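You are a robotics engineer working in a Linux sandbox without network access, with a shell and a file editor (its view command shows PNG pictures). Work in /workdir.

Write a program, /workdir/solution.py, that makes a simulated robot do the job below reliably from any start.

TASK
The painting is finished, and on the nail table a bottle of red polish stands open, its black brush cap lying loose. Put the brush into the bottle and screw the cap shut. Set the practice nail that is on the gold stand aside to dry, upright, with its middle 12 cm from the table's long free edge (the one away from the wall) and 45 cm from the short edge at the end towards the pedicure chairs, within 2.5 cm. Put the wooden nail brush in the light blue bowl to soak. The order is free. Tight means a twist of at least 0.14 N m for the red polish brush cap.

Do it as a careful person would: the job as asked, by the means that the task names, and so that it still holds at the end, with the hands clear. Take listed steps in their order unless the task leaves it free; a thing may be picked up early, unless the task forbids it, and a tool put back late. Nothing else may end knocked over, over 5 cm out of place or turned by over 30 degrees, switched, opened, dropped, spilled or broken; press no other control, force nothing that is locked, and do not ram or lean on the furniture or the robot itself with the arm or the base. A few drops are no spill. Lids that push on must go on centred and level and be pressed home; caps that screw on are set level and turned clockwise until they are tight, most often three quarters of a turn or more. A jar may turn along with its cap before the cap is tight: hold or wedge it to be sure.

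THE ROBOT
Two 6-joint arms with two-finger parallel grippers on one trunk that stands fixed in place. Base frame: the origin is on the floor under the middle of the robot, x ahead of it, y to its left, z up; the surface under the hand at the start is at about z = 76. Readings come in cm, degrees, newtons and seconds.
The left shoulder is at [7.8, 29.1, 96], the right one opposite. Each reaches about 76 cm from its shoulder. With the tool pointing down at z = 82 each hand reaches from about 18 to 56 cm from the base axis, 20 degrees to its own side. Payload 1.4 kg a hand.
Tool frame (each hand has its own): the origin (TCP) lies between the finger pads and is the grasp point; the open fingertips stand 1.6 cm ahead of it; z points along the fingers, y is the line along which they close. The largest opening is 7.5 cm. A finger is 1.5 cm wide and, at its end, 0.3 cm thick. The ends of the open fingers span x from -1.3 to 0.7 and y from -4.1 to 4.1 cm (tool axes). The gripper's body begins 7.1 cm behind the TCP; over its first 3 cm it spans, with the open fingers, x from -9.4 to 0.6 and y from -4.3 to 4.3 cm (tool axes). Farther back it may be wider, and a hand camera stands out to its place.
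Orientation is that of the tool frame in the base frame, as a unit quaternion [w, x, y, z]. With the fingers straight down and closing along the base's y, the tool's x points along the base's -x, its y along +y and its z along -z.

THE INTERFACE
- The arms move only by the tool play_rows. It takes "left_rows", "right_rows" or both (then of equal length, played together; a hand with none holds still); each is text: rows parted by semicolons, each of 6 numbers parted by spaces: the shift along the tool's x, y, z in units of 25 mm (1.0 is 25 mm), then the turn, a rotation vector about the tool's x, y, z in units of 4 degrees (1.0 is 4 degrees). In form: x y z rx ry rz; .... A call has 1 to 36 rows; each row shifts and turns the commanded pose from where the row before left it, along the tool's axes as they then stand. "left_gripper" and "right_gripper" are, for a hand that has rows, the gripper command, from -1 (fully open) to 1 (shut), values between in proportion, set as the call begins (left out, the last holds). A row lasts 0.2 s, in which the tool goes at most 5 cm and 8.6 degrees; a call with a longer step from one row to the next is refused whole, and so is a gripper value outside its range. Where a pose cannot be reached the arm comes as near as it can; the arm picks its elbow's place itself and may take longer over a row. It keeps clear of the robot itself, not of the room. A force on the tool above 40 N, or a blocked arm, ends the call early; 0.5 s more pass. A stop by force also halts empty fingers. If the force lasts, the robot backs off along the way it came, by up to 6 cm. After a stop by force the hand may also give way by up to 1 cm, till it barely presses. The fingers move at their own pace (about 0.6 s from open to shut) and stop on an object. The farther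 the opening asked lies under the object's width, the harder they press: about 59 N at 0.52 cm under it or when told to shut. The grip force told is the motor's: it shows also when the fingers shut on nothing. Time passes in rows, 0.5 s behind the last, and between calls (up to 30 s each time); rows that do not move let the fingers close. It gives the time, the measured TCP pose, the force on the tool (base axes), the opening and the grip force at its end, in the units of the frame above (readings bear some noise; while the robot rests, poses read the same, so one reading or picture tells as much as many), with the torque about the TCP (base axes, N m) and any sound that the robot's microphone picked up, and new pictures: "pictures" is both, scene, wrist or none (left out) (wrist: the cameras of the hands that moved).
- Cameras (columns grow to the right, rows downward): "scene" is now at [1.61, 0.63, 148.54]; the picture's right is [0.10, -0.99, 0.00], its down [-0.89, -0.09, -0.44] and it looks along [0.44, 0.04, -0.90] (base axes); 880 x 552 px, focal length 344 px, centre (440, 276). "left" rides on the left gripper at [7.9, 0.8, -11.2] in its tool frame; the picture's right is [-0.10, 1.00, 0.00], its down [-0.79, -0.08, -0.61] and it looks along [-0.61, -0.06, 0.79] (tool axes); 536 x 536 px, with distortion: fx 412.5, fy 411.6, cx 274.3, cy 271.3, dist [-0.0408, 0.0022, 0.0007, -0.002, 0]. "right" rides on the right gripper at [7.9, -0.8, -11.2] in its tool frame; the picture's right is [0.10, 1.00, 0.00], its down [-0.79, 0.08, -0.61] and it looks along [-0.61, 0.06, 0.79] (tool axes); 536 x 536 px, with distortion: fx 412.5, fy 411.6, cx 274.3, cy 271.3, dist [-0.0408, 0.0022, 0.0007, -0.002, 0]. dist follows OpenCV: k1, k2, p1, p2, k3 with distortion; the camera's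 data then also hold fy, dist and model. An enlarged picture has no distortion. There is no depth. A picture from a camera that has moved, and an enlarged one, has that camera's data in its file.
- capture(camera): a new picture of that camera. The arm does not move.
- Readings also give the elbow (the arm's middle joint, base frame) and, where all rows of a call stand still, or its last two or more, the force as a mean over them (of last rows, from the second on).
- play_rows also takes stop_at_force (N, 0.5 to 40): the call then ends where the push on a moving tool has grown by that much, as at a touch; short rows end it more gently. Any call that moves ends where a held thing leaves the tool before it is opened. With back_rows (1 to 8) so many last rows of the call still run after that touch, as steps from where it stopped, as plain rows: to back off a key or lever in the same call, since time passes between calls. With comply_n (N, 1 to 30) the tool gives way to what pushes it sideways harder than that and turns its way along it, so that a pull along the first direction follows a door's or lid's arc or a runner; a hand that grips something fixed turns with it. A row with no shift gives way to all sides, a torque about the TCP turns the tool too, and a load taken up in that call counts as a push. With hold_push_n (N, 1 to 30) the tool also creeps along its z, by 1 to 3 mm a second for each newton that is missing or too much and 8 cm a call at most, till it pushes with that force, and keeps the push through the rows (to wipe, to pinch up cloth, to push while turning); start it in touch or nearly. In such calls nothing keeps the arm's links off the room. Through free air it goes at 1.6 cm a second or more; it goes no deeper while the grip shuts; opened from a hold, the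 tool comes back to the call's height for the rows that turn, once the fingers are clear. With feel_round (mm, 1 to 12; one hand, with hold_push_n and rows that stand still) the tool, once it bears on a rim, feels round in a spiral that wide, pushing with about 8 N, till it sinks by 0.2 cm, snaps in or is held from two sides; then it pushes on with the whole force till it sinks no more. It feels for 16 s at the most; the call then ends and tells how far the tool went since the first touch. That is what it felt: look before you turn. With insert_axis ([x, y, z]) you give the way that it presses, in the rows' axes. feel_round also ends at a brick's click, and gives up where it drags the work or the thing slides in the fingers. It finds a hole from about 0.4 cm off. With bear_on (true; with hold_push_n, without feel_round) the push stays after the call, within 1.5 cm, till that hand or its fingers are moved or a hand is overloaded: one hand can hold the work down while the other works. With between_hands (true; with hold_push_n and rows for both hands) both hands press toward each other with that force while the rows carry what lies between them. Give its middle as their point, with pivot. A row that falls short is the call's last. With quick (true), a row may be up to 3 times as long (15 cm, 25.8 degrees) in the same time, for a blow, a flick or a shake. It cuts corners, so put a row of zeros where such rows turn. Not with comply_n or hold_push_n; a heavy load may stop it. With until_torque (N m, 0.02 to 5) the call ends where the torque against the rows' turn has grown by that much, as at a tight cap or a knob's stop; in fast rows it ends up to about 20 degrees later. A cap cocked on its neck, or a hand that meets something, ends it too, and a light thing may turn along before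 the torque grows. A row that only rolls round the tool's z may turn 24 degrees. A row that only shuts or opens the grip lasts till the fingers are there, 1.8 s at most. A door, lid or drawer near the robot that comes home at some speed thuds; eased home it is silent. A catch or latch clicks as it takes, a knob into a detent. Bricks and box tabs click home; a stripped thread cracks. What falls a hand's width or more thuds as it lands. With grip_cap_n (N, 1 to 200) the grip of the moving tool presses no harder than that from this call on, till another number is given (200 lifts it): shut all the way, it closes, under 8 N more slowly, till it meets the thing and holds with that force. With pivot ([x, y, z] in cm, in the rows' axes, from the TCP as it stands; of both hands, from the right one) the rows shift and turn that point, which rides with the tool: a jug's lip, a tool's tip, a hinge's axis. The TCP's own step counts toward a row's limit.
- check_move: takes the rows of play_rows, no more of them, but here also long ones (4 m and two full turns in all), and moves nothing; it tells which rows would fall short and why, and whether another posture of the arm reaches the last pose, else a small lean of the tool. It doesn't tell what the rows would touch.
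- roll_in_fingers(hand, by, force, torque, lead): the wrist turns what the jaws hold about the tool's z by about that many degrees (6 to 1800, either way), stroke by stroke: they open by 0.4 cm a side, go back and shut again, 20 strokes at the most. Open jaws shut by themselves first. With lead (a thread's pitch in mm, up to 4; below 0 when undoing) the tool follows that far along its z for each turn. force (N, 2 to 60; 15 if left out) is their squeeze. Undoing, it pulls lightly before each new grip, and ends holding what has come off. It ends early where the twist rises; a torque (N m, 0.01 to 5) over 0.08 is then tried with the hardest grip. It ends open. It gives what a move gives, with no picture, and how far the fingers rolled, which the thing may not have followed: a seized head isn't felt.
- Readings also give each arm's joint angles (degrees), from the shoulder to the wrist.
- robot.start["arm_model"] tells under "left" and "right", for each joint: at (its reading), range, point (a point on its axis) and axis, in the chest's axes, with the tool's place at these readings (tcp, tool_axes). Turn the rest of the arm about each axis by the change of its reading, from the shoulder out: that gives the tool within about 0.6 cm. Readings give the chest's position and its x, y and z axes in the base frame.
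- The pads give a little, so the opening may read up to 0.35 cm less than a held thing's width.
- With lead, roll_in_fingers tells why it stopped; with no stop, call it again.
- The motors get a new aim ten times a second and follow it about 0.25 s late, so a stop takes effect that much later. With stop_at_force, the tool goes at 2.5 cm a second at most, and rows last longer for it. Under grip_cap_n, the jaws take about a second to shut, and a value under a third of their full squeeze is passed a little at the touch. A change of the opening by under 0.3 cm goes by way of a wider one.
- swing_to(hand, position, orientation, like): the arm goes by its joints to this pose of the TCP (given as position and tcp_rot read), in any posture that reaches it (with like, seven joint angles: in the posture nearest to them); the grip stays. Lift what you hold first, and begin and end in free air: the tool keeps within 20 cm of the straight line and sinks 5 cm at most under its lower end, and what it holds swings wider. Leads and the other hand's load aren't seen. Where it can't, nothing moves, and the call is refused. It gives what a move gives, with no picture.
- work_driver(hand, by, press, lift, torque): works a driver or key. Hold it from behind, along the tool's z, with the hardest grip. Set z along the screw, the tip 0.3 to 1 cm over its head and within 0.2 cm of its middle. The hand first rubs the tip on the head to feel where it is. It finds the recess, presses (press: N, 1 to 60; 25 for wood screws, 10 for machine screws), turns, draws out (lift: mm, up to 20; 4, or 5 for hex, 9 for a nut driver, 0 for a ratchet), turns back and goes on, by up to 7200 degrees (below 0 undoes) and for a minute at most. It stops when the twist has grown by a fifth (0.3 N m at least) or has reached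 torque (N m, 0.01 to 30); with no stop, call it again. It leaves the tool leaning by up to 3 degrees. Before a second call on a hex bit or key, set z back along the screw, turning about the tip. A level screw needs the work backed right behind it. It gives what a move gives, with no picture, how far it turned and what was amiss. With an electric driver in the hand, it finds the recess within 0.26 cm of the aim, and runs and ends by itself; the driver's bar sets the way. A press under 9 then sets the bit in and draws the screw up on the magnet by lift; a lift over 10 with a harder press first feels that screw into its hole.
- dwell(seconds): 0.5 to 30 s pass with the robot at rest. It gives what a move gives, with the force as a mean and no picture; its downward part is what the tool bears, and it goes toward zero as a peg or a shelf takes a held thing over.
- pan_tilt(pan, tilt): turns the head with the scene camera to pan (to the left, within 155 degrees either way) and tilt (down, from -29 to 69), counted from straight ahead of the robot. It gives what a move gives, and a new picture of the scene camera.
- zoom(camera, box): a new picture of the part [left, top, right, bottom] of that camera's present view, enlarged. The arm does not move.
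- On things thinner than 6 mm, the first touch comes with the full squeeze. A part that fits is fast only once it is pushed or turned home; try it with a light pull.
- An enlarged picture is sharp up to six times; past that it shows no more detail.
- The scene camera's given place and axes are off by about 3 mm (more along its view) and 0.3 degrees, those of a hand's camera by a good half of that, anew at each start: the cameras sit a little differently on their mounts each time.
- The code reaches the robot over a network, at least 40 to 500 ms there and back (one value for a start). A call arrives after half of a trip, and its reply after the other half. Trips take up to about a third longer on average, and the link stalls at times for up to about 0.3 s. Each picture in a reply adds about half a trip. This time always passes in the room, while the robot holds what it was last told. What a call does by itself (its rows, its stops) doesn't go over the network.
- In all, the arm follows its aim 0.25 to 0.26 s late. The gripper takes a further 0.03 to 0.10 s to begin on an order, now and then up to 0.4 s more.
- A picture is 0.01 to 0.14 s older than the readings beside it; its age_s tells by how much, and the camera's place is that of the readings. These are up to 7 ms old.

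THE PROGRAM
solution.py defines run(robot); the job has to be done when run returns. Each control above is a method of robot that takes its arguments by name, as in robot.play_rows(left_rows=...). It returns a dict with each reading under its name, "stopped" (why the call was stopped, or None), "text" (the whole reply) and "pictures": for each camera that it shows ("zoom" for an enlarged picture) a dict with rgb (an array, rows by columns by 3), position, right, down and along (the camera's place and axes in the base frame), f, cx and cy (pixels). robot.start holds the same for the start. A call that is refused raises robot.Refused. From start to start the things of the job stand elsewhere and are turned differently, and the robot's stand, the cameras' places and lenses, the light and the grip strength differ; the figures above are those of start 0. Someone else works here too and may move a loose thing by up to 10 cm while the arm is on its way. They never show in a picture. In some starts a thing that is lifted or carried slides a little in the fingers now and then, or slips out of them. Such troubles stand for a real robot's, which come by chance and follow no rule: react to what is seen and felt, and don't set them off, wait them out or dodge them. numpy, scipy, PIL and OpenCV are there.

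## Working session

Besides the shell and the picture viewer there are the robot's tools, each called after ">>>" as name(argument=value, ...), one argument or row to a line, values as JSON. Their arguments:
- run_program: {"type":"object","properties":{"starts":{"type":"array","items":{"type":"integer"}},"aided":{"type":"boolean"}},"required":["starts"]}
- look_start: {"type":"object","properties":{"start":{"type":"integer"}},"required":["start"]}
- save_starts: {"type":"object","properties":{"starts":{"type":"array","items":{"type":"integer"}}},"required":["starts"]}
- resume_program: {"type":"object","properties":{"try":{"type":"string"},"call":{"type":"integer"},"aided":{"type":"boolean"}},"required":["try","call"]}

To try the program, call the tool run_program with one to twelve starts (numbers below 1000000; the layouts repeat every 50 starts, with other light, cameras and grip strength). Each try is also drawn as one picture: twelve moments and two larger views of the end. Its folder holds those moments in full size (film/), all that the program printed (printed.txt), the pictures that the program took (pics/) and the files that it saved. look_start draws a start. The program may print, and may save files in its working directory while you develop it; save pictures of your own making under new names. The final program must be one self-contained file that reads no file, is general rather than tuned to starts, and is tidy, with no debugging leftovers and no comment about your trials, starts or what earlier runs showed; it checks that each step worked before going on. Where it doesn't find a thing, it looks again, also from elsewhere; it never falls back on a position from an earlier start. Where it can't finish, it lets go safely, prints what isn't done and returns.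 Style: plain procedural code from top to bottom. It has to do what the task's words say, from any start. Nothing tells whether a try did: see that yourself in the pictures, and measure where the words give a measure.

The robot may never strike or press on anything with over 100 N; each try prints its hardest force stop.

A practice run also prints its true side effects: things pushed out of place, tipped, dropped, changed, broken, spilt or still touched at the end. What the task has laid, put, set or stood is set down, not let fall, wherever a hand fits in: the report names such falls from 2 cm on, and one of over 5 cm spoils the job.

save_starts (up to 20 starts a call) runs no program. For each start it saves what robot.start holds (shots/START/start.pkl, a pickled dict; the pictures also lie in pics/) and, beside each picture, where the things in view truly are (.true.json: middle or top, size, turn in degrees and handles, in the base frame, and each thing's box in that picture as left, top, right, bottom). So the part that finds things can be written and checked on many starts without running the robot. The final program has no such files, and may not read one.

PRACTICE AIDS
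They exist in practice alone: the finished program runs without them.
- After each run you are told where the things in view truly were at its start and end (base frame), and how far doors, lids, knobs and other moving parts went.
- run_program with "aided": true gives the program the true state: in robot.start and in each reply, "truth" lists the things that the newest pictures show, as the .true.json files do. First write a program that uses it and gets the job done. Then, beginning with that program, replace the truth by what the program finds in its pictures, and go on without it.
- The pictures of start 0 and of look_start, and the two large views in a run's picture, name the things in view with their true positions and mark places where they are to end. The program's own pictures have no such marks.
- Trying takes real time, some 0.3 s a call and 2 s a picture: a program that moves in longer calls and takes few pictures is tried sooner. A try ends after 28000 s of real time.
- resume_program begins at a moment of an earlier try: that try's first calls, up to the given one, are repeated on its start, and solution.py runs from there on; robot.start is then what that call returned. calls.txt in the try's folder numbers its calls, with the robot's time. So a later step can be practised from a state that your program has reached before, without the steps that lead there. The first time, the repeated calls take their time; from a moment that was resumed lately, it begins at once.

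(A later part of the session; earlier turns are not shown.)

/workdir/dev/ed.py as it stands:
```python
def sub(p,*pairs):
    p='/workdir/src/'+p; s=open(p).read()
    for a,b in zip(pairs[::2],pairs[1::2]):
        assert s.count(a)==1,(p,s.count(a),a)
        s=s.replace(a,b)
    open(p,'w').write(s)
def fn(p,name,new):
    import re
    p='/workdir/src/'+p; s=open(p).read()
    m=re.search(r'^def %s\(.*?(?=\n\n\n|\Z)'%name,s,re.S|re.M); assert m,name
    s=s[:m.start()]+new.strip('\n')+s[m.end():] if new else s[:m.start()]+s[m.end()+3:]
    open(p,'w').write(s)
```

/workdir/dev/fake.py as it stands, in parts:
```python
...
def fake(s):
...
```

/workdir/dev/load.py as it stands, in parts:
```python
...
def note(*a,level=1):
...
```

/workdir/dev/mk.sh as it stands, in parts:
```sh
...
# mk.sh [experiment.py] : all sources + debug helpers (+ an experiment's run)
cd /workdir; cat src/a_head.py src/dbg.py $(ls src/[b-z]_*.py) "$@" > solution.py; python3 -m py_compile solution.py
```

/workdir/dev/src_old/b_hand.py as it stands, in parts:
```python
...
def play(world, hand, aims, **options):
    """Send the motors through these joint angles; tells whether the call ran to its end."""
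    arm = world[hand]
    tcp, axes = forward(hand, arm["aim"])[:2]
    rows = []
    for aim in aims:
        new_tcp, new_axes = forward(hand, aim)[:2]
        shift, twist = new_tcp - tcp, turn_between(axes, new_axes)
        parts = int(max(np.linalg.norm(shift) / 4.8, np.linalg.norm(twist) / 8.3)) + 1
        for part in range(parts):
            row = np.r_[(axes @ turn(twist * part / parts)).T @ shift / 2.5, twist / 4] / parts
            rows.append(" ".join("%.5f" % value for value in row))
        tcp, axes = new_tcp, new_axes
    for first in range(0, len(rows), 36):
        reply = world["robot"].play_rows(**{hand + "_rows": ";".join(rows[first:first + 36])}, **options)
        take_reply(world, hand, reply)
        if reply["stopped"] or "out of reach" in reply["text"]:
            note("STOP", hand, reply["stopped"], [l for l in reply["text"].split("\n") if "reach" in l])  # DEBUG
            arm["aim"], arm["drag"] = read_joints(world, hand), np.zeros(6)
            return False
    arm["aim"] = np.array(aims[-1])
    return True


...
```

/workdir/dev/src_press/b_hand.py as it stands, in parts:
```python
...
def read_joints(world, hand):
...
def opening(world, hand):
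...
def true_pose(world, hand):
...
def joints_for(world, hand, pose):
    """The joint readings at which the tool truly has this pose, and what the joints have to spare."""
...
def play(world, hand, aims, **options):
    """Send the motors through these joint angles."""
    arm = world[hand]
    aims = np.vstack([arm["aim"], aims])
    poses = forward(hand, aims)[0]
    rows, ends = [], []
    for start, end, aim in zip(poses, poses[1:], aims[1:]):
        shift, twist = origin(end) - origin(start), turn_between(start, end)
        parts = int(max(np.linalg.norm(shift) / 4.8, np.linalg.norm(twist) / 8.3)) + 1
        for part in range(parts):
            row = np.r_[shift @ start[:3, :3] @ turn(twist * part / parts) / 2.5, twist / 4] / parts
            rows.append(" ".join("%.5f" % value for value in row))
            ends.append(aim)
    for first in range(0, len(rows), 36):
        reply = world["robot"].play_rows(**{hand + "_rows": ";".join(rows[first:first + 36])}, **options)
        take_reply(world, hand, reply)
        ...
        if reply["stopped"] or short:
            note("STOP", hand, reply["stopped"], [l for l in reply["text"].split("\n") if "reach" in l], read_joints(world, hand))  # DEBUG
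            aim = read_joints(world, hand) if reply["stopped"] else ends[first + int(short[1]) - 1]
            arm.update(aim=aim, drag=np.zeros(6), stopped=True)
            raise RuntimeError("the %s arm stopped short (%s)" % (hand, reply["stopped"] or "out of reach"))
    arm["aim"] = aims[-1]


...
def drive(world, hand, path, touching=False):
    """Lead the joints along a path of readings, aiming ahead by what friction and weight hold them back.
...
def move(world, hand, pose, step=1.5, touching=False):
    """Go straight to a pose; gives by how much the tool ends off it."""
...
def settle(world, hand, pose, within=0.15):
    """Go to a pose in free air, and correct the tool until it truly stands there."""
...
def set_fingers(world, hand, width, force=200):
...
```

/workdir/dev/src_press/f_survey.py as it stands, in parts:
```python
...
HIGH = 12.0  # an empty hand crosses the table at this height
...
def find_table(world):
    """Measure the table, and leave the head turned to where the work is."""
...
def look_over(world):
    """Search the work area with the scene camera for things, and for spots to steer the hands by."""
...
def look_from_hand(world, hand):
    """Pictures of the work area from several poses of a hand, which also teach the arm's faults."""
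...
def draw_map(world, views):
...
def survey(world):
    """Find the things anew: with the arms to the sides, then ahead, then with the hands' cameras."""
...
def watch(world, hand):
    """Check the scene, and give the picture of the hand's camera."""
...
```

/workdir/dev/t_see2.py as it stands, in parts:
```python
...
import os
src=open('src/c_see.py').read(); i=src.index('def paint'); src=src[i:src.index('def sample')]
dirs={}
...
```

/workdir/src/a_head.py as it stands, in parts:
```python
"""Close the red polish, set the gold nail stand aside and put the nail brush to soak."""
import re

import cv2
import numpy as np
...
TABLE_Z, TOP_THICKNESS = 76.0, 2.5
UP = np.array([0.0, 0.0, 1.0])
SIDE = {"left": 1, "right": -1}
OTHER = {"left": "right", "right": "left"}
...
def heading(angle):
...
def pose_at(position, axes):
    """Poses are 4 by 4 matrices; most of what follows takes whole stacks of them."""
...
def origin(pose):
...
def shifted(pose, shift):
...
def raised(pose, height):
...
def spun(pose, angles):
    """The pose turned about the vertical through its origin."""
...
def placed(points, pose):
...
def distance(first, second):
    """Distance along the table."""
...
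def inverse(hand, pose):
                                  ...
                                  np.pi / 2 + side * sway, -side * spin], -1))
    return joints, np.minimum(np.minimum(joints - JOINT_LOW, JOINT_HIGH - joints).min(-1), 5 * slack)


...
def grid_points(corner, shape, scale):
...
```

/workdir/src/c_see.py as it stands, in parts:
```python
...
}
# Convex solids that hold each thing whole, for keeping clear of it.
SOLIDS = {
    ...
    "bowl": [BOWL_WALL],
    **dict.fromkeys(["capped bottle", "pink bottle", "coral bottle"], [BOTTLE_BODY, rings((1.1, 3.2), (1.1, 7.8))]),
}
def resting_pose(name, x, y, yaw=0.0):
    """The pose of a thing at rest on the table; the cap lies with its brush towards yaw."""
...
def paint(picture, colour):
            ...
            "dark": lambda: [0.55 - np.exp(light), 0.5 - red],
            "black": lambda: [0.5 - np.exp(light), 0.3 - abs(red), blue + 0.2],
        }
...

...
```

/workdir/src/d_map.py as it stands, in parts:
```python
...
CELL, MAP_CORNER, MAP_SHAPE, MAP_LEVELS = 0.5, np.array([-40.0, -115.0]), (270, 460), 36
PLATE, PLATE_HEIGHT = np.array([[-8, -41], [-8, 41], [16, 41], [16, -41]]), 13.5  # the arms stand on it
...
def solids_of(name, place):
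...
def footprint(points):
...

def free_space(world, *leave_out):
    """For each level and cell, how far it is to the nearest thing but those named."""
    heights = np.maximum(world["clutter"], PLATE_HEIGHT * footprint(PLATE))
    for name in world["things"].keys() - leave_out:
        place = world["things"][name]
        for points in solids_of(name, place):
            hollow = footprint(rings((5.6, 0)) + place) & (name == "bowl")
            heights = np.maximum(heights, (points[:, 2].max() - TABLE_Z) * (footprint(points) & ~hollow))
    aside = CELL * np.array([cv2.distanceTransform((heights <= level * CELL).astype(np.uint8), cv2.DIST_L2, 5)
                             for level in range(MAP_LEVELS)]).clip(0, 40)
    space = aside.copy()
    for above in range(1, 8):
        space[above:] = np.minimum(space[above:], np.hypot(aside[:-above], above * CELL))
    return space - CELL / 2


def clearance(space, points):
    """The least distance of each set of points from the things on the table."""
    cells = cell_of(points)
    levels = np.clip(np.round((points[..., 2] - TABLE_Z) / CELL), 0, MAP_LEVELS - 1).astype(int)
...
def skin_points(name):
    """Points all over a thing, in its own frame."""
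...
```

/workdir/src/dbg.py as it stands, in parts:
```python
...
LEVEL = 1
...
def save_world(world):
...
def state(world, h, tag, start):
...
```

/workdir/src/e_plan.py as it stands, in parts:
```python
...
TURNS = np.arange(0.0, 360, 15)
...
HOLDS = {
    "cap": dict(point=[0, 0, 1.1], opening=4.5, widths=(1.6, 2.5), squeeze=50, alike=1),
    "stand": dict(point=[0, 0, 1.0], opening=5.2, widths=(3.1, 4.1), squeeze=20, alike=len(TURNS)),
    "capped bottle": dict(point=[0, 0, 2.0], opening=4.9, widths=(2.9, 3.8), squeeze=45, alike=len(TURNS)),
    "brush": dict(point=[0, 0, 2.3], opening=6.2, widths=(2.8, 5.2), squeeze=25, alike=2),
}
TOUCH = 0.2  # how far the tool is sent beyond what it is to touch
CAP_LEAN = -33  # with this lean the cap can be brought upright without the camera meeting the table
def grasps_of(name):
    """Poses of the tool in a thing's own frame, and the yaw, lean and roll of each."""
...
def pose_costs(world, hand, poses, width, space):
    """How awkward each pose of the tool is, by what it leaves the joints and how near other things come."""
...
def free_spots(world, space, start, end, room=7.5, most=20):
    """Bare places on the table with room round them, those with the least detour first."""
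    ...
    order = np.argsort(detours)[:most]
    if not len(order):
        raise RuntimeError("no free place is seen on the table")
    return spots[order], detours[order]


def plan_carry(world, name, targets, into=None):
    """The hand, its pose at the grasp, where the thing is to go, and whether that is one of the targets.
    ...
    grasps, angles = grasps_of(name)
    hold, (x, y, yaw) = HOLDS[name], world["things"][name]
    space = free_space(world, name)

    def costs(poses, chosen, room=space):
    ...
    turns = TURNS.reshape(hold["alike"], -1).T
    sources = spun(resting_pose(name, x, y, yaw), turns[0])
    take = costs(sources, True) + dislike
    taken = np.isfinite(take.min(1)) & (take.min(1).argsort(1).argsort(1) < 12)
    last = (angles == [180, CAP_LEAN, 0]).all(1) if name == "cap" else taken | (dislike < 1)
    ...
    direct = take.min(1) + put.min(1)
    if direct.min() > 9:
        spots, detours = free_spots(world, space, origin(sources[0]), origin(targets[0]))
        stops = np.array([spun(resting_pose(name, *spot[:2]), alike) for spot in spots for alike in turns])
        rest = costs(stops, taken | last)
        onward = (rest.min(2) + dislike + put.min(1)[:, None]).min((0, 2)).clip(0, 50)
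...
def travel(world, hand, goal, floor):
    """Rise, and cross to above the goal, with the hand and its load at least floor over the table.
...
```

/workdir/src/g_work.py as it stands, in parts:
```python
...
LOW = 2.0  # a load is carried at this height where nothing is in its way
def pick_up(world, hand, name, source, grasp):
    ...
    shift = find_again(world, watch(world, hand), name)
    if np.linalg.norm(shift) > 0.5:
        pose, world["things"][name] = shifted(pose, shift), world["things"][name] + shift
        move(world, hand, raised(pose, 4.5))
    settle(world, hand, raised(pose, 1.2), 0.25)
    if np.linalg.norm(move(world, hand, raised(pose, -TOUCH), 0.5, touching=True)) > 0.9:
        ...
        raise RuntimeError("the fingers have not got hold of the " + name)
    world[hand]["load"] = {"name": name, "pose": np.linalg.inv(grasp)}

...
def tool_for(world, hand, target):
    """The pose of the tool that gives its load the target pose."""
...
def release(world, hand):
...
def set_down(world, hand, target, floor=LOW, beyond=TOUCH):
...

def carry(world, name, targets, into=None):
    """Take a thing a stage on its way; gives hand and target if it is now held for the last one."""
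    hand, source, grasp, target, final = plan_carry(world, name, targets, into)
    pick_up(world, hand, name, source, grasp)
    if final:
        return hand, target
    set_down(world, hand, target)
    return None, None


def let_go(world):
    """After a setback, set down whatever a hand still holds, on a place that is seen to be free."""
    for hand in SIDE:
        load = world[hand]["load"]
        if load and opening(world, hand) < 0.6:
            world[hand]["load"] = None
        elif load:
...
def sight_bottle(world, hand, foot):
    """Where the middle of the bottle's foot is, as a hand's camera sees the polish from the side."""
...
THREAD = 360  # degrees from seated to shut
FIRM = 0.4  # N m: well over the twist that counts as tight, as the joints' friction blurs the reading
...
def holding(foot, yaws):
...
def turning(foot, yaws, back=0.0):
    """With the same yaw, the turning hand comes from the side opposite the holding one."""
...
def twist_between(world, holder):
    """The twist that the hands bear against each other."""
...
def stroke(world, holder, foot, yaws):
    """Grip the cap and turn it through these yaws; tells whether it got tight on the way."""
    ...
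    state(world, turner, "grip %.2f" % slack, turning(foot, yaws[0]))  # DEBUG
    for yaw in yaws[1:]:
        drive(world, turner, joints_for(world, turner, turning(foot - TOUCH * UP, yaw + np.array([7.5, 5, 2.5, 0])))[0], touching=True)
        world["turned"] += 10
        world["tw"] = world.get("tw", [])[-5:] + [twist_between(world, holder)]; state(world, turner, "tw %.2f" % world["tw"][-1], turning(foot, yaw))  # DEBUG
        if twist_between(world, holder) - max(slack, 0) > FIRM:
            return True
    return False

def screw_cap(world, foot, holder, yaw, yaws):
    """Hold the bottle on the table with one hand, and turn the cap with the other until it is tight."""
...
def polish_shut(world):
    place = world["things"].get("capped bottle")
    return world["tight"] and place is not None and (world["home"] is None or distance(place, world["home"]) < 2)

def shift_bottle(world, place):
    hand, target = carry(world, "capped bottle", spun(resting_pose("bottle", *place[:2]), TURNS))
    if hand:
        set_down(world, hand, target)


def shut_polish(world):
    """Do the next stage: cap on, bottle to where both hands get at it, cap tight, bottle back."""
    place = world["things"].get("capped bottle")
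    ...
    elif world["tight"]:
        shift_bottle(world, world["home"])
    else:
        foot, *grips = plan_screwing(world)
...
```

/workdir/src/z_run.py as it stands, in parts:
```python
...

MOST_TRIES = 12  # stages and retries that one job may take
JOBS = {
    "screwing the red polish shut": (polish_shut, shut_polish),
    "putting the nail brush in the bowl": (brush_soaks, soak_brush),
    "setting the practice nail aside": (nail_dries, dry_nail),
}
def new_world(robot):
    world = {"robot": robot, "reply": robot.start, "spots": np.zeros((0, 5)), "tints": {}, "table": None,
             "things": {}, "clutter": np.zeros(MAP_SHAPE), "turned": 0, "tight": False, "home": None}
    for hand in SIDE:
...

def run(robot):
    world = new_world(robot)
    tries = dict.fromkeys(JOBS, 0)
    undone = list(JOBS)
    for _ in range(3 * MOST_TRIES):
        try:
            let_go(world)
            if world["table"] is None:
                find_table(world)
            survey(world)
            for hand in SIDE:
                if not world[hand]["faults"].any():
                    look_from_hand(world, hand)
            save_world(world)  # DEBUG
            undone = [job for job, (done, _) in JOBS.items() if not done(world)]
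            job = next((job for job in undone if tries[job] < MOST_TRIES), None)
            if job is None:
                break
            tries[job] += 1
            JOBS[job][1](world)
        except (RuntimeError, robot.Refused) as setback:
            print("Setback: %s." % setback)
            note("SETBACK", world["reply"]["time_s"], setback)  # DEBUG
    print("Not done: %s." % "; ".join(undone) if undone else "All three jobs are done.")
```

```bash
cd /workdir; cat > /tmp/e.py <<'E'
exec(open('/workdir/dev/ed.py').read())
sub('c_see.py','"black": lambda: [0.5 -','"black": lambda: [0.42 -')
sub('a_head.py','.min(-1), 5 * slack)','.min(-1), 5 * slack - 3)')
sub('b_hand.py','''    rows, ends = [], []
    for start, end, aim in zip(poses, poses[1:], aims[1:]):''','''    rows = []
    for start, end in zip(poses, poses[1:]):''','''            ends.append(aim)
''','','''        short = re.search(r"out of reach.*?row (\\d+)", reply["text"])
        if reply["stopped"] or short:''','''        if reply["stopped"] or "out of reach" in reply["text"]:''',
'''            aim = read_joints(world, hand) if reply["stopped"] else ends[first + int(short[1]) - 1]
            arm.update(aim=aim, drag=np.zeros(6), stopped=True)''','''            arm.update(aim=read_joints(world, hand), drag=np.zeros(6), stopped=True)''',
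'''(hand, reply["stopped"] or "out of reach"))''','''(hand, (reply["stopped"] or "out of reach").split(";")[0]))''')
sub('a_head.py','import re\n\n','')
sub('e_plan.py','''    "capped bottle": dict(point=[0, 0, 2.0], opening=4.9, widths=(2.9, 3.8), squeeze=45, alike=len(TURNS)),
''','','''squeeze=25, alike=2),
''','''squeeze=25, alike=2),
    **dict.fromkeys(SHUT_BOTTLES, dict(point=[0, 0, 2.0], opening=4.9, widths=(2.9, 3.8), squeeze=45, alike=len(TURNS))),
''')
sub('c_see.py','''**dict.fromkeys(["capped bottle", "pink bottle", "coral bottle"],''','**dict.fromkeys(SHUT_BOTTLES,',
 '# Convex solids that','SHUT_BOTTLES = ["capped bottle", "pink bottle", "coral bottle"]\n# Convex solids that')
sub('e_plan.py','def plan_carry(','''def grip_costs(world, name, place, space):
    """How awkward a thing at this place is to grip: by hand, turn of the thing that changes nothing, and grasp."""
    hold = HOLDS[name]
    sources = spun(resting_pose(name, *place), TURNS[::len(TURNS) // hold["alike"]])
    poses = sources[:, None] @ grasps_of(name)[0]
    return sources, np.array([pose_costs(world, hand, poses, hold["opening"], space) for hand in SIDE])


def plan_room(world, name):
    """If a bottle hems a thing in: that bottle, and hand, source, grasp and target for easing it aside."""
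    things = world["things"]
    best, plan = grip_costs(world, name, things[name], free_space(world, name))[1].min() - 6, None
    for other in set(SHUT_BOTTLES) & things.keys() - world["eased"]:
        if best < 4 or distance(things[other], things[name]) > 14:
            continue
        space = free_space(world, other)
        sources, take = grip_costs(world, other, things[other], space)
        for step in 3.5 * heading(TURNS[::2]):
            if clearance(space, skin_points(other) + origin(sources[0]) + step) < 1:
                continue
            both = take + grip_costs(world, other, things[other] + step, space)[1]
            after = {**world, "things": {**things, other: things[other] + step}}
            cost = both.min() / 2 + grip_costs(after, name, things[name], free_space(after, name))[1].min()
            if cost < best:
                side, source, grasp = np.unravel_index(both.argmin(), both.shape)
                best, plan = cost, (other, list(SIDE)[side], sources[source], grasps_of(other)[0][grasp],
                                    shifted(sources[source], step))
                note(" room", other, step, both.min(), cost)  # DEBUG
    return plan


def plan_carry(''','''    hold, (x, y, yaw) = HOLDS[name], world["things"][name]
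    space = free_space(world, name)
''','''    hold, space = HOLDS[name], free_space(world, name)
''','''    sources = spun(resting_pose(name, x, y, yaw), turns[0])
    take = costs(sources, True) + dislike
''','''    sources, take = grip_costs(world, name, world["things"][name], space)
    take = take + dislike
''')
sub('g_work.py','''    if np.linalg.norm(shift) > 0.5:
        pose, world["things"][name] = shifted(pose, shift), world["things"][name] + shift
        move(world, hand, raised(pose, 4.5))
''','''    pose, source = shifted(pose, shift), shifted(source, shift)
    settle(world, hand, raised(pose, 4), 0.4)
''','''{"name": name, "pose": np.linalg.inv(grasp)}''','''{"name": name, "pose": np.linalg.inv(grasp), "source": source}''')
fn('g_work.py','carry','''
def carry(world, name, targets, into=None):
    """Take a thing a stage on its way; gives hand and target if it is now held for the last one."""
    room = plan_room(world, name)
    if room:
        (name, hand, source, grasp, target), final = room, False
    else:
        hand, source, grasp, target, final = plan_carry(world, name, targets, into)
    pick_up(world, hand, name, source, grasp)
    if final:
        return hand, target
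    if room:
        world["eased"].add(name)
    set_down(world, hand, target)
    return None, None
''')
fn('g_work.py','let_go','''
def put_away(world, hand):
    """Set a hand's load down on a place that is seen to be free, or back where it came from."""
    load = world[hand]["load"]
    name, before, clutter = load["name"], world["things"], world["clutter"]
    travel(world, hand, true_pose(world, hand), LOW)
    world["things"] = {}
    view = look_over(world)
    world["things"].pop(name, None)
    draw_map(world, [view])
    here = origin(true_pose(world, hand))
    spots = free_spots(world, free_space(world), here, here, 6, 40)[0]
    world["things"], world["clutter"] = {**before, **world["things"]}, clutter
    space = free_space(world)
    stops = np.concatenate([[load["source"]], *[spun(resting_pose(name, *spot[:2]), TURNS) for spot in spots]])
    costs = pose_costs(world, hand, tool_for(world, hand, stops), HOLDS[name]["opening"], space)
    costs[0] = 0 if clearance(space, placed(skin_points(name), stops[0])) > 0.3 and costs[0] < 20 else 50
    set_down(world, hand, stops[(costs + 0.1 * distance(origin(stops), here)).argmin()])


def let_go(world):
    """After a setback, free both hands of what they still hold."""
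    if world["holder"]:
        part_hands(world)
    for hand in SIDE:
        if opening(world, hand) < 0.6:
            world[hand]["load"] = None
        if world[hand]["load"]:
            put_away(world, hand)
''')
sub('e_plan.py','''    if not len(order):
        raise RuntimeError("no free place is seen on the table")
''','','''    if direct.min() > 9:
        spots, detours = free_spots(world, space, origin(sources[0]), origin(targets[0]))
''','''    spots, detours = free_spots(world, space, origin(sources[0]), origin(targets[0]))
    if direct.min() > 9 and len(spots):
''')
fn('g_work.py','screw_cap','''
def held_foot(world):
    holder = world["holder"]
    return np.r_[origin(true_pose(world, holder) @ world[holder]["load"]["pose"])[:2], TABLE_Z]


def part_hands(world):
    """Take the turning hand off the cap, then the holding one off the bottle."""
    holder, turner = world["holder"], OTHER[world["holder"]]
    if distance(origin(true_pose(world, turner)), held_foot(world)) < 3.5:
        play(world, turner, [read_joints(world, turner)] * 2)
        set_fingers(world, turner, 3.6)
        pose = true_pose(world, turner)
        move(world, turner, shifted(pose, -5 * pose[:3, 2]), 1.0)
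    set_fingers(world, holder, HOLDS["capped bottle"]["opening"])
    world["holder"] = None
    release(world, holder)


def screw_cap(world, foot, holder, yaw, yaws):
    """Hold the bottle on the table with one hand, and turn the cap with the other until it is tight."""
    turner = OTHER[holder]
    pick_up(world, holder, "capped bottle", pose_at(foot, np.eye(3)), holding(np.zeros(3), yaw))
    world["holder"] = holder
    ready = turning(held_foot(world), yaws[0], 5)
    travel(world, turner, ready, HIGH)
    set_fingers(world, turner, 3.6)
    watch(world, turner)
    settle(world, turner, ready, 0.4)
    mismatch = sight_bottle(world, turner, held_foot(world)) - held_foot(world)
    for _ in range(int(2 * THREAD / np.ptp(yaws))):
        world["tight"] = stroke(world, holder, held_foot(world) + mismatch, yaws)
        note(" stroke", world["turned"], np.array(world["tw"]), world["rel"], level=1 if world["tight"] or world["turned"] > 400 else 2)  # DEBUG
        if world["tight"]:
            return part_hands(world)
        play(world, turner, [read_joints(world, turner) + world[turner]["sag"]])
        set_fingers(world, turner, 3.6)
        way_back = turning(held_foot(world) + mismatch, np.arange(yaws[-1], yaws[0], 5))
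        drive(world, turner, joints_for(world, turner, way_back)[0])
    raise RuntimeError("the cap does not get tight")
''')
sub('g_work.py','''    for yaw in yaws[1:]:
        drive(world, turner, joints_for(world, turner, turning(foot - TOUCH * UP, yaw + np.array([7.5, 5, 2.5, 0])))[0], touching=True)
        world["turned"] += 10
        world["tw"] = world.get("tw", [])[-5:] + [twist_between(world, holder)]; state(world, turner, "tw %.2f" % world["tw"][-1], turning(foot, yaw))  # DEBUG
        if twist_between(world, holder) - max(slack, 0) > FIRM:
''','''    for yaw in np.arange(yaws[0], yaws[-1], -5):
        poses = turning(foot - TOUCH * UP, yaw - np.array([2.5, 5]))
        drive(world, turner, joints_for(world, turner, poses)[0], touching=True)
        world["turned"] += 5
        world["tw"] = world.get("tw", [])[-5:] + [twist_between(world, holder)]; world["tw"][-1] > FIRM and state(world, turner, "tw %.2f" % world["tw"][-1], turning(foot, yaw))  # DEBUG
        if twist_between(world, holder) - max(slack, 0) > FIRM:
''','''    place = world["things"].get("capped bottle")
    return world["tight"] and place is not None and (world["home"] is None or distance(place, world["home"]) < 2)''',
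'''    return world["tight"] and "capped bottle" in world["things"] and world["home"] is None''',
'''    if hand:
        set_down(world, hand, target)


def shut_polish''','''    if hand:
        set_down(world, hand, target)
    return hand is not None


def shut_polish''','''        shift_bottle(world, world["home"])
''','''        if shift_bottle(world, world["home"]):
            world["home"] = None
''')
sub('z_run.py','"turned": 0, "tight": False, "home": None}','"eased": set(),\n             "holder": None, "turned": 0, "tight": False, "home": None}',
'MOST_TRIES = 12  # stages and retries that one job may take','MOST_STAGES, MOST_SETBACKS = 40, 7  # in all, and in one job')
fn('z_run.py','run','''
def run(robot):
    world = new_world(robot)
    setbacks = dict.fromkeys(JOBS, 0)
    undone = list(JOBS)
    for _ in range(MOST_STAGES):
        job = None
        try:
            let_go(world)
            if world["table"] is None:
                find_table(world)
            survey(world)
            for hand in SIDE:
                if not world[hand]["faults"].any():
                    look_from_hand(world, hand)
            save_world(world)  # DEBUG
            undone = [job for job, (done, _) in JOBS.items() if not done(world)]
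            job = min(undone, key=lambda name: setbacks[name] // 2, default=None)
            if job is None or setbacks[job] > MOST_SETBACKS:
                break
            JOBS[job][1](world)
        except (RuntimeError, robot.Refused) as setback:
            note("SETBACK", world["reply"]["time_s"], setback)  # DEBUG
            if job:
                setbacks[job] += 1
                print("Setback in %s: %s." % (job, setback))
    print("Not done: %s." % "; ".join(undone) if undone else "All three jobs are done.")
''')
E
python3 /tmp/e.py; echo >> src/z_run.py; dev/mk.sh; cat > /tmp/t.py <<'E'
exec(open('dev/load.py').read())
w=pickle.load(open(sorted(glob.glob('runs/032_start2/world*.pkl'))[-1],'rb')); w['eased']=set(); t=time.time()
p=plan_room(w,'stand'); print(p and p[:2],time.time()-t)
exec(open('dev/fake.py').read()); LEVEL=0
for s in range(40):
    w=fake(s); t=w['things']; o=[]
    for n in ('cap','capped bottle','brush','stand'):
        if n=='capped bottle': t[n]=t.pop('bottle')
        if n not in t: continue
        c=grip_costs(w,n,t[n],free_space(w,n))[1].min()
        if c>5: o+=[n,round(c,1)]
        if n!='capped bottle': del t[n]
    if o: print(s,*o)
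E
python3 /tmp/t.py
```

```text
 room pink bottle [0. 3.5 0.] 13.72 15.12
 room pink bottle [-1.75 -3.03 0.] 12.30 8.60
 room pink bottle [-0. -3.5 0.] 8.59 7.49
('pink bottle', 'left') 4.33603310585022
2 stand inf
3 capped bottle 5.6
9 cap inf stand 5.2
19 cap inf
21 brush inf
29 cap 7.5
32 cap 5.3
36 cap 5.3
```

```bash
cd /workdir; cat > /tmp/e.py <<'E'
exec(open('/workdir/dev/ed.py').read())
fn('d_map.py','free_space','''
def free_space(world, *leave_out):
    """For each level and cell, how far it is to the nearest thing but those named."""
    things = {name: place for name, place in world["things"].items() if name not in leave_out}
    heights = np.maximum(world["clutter"], PLATE_HEIGHT * footprint(PLATE))
    for name in things.keys() - {"bowl"}:
        for points in solids_of(name, things[name]):
            heights = np.maximum(heights, (points[:, 2].max() - TABLE_Z) * footprint(points))
    levels = CELL * np.arange(MAP_LEVELS)[:, None, None]
    free = heights <= levels
    if "bowl" in things:
        radii = distance(grid_points(MAP_CORNER, MAP_SHAPE, 1 / CELL), things["bowl"])
        free &= (radii > np.interp(levels, [0, 2, 5.5, 6], [4.5, 6.4, 7.0, 0])) | ((radii < 5.6) & (levels > 1))
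    aside = CELL * np.array([cv2.distanceTransform(level.astype(np.uint8), cv2.DIST_L2, 5) for level in free]).clip(0, 40)
    space = aside.copy()
    for above in range(1, 8):
        space[above:] = np.minimum(space[above:], np.hypot(aside[:-above], above * CELL))
    return space - CELL / 2
''')
sub('e_plan.py','point=[0, 0, 1.1], opening=4.5','point=[0, 0, 1.1], opening=3.8')
E
python3 /tmp/e.py; sed -i 2,3d /tmp/t.py; python3 /tmp/t.py; python3 dev/tab2.py | awk '$1==19||$1==21||$1==29' | cut -c1-130
```

```text
2 stand inf
3 capped bottle 5.6
9 stand 5.2
19 cap 5.0
21 brush inf
36 cap 5.3
19 tab 41.0,-51.6  -45 | bot 35.2,-38.7  -43 | cap 24.9,-39.1  -45 | gold 29.3,-40.9 -150 | br 60.7,-22.1  -66 | bowl 6.2,-51.1   
21 tab 65.5, -7.5    0 | bot 40.0,  3.1 -153 | cap 45.3,-10.1    0 | gold 59.1,-12.0   52 | br 67.2,  2.2  -97 | bowl 35.7,-22.1  
29 tab 60.5, -7.5    0 | bot 49.5, 12.0   73 | cap 40.3,-10.1    0 | gold 57.0,-15.4   97 | br 48.5, 25.3  -29 | bowl 35.3,-19.6  
```

```bash
cd /workdir; ls; wc -l src/*.py; cat dev/mk.sh; cat dev/lg.sh; ls runs 2>/dev/null | tail -5
```

```text
__pycache__
dev
pics
runs
shots
solution.py
src
start0
  230 src/a_head.py
  224 src/b_hand.py
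  268 src/c_see.py
  100 src/d_map.py
   37 src/dbg.py
  181 src/e_plan.py
  169 src/f_survey.py
  365 src/g_work.py
   48 src/z_run.py
 1622 total
#!/bin/bash
# mk.sh [experiment.py] : all sources + debug helpers (+ an experiment's run)
cd /workdir; cat src/a_head.py src/dbg.py $(ls src/[b-z]_*.py) "$@" > solution.py; python3 -m py_compile solution.py
#!/bin/bash
# lg.sh RUN [grep -v pattern] [width]
cd /workdir; for d in runs/$1*; do echo "== $d"; grep -Ev "^look|${2:-^XXX}" $d/log.txt | sed 's/; the commanded pose is now the measured one//; s/(the readings are from after the stop)//' | cut -c1-${3:-170} | awk '!s[$0]++' | head -${4:-60}; done
030_start2
030_start3
031_start1
032_start2
032_start28
```

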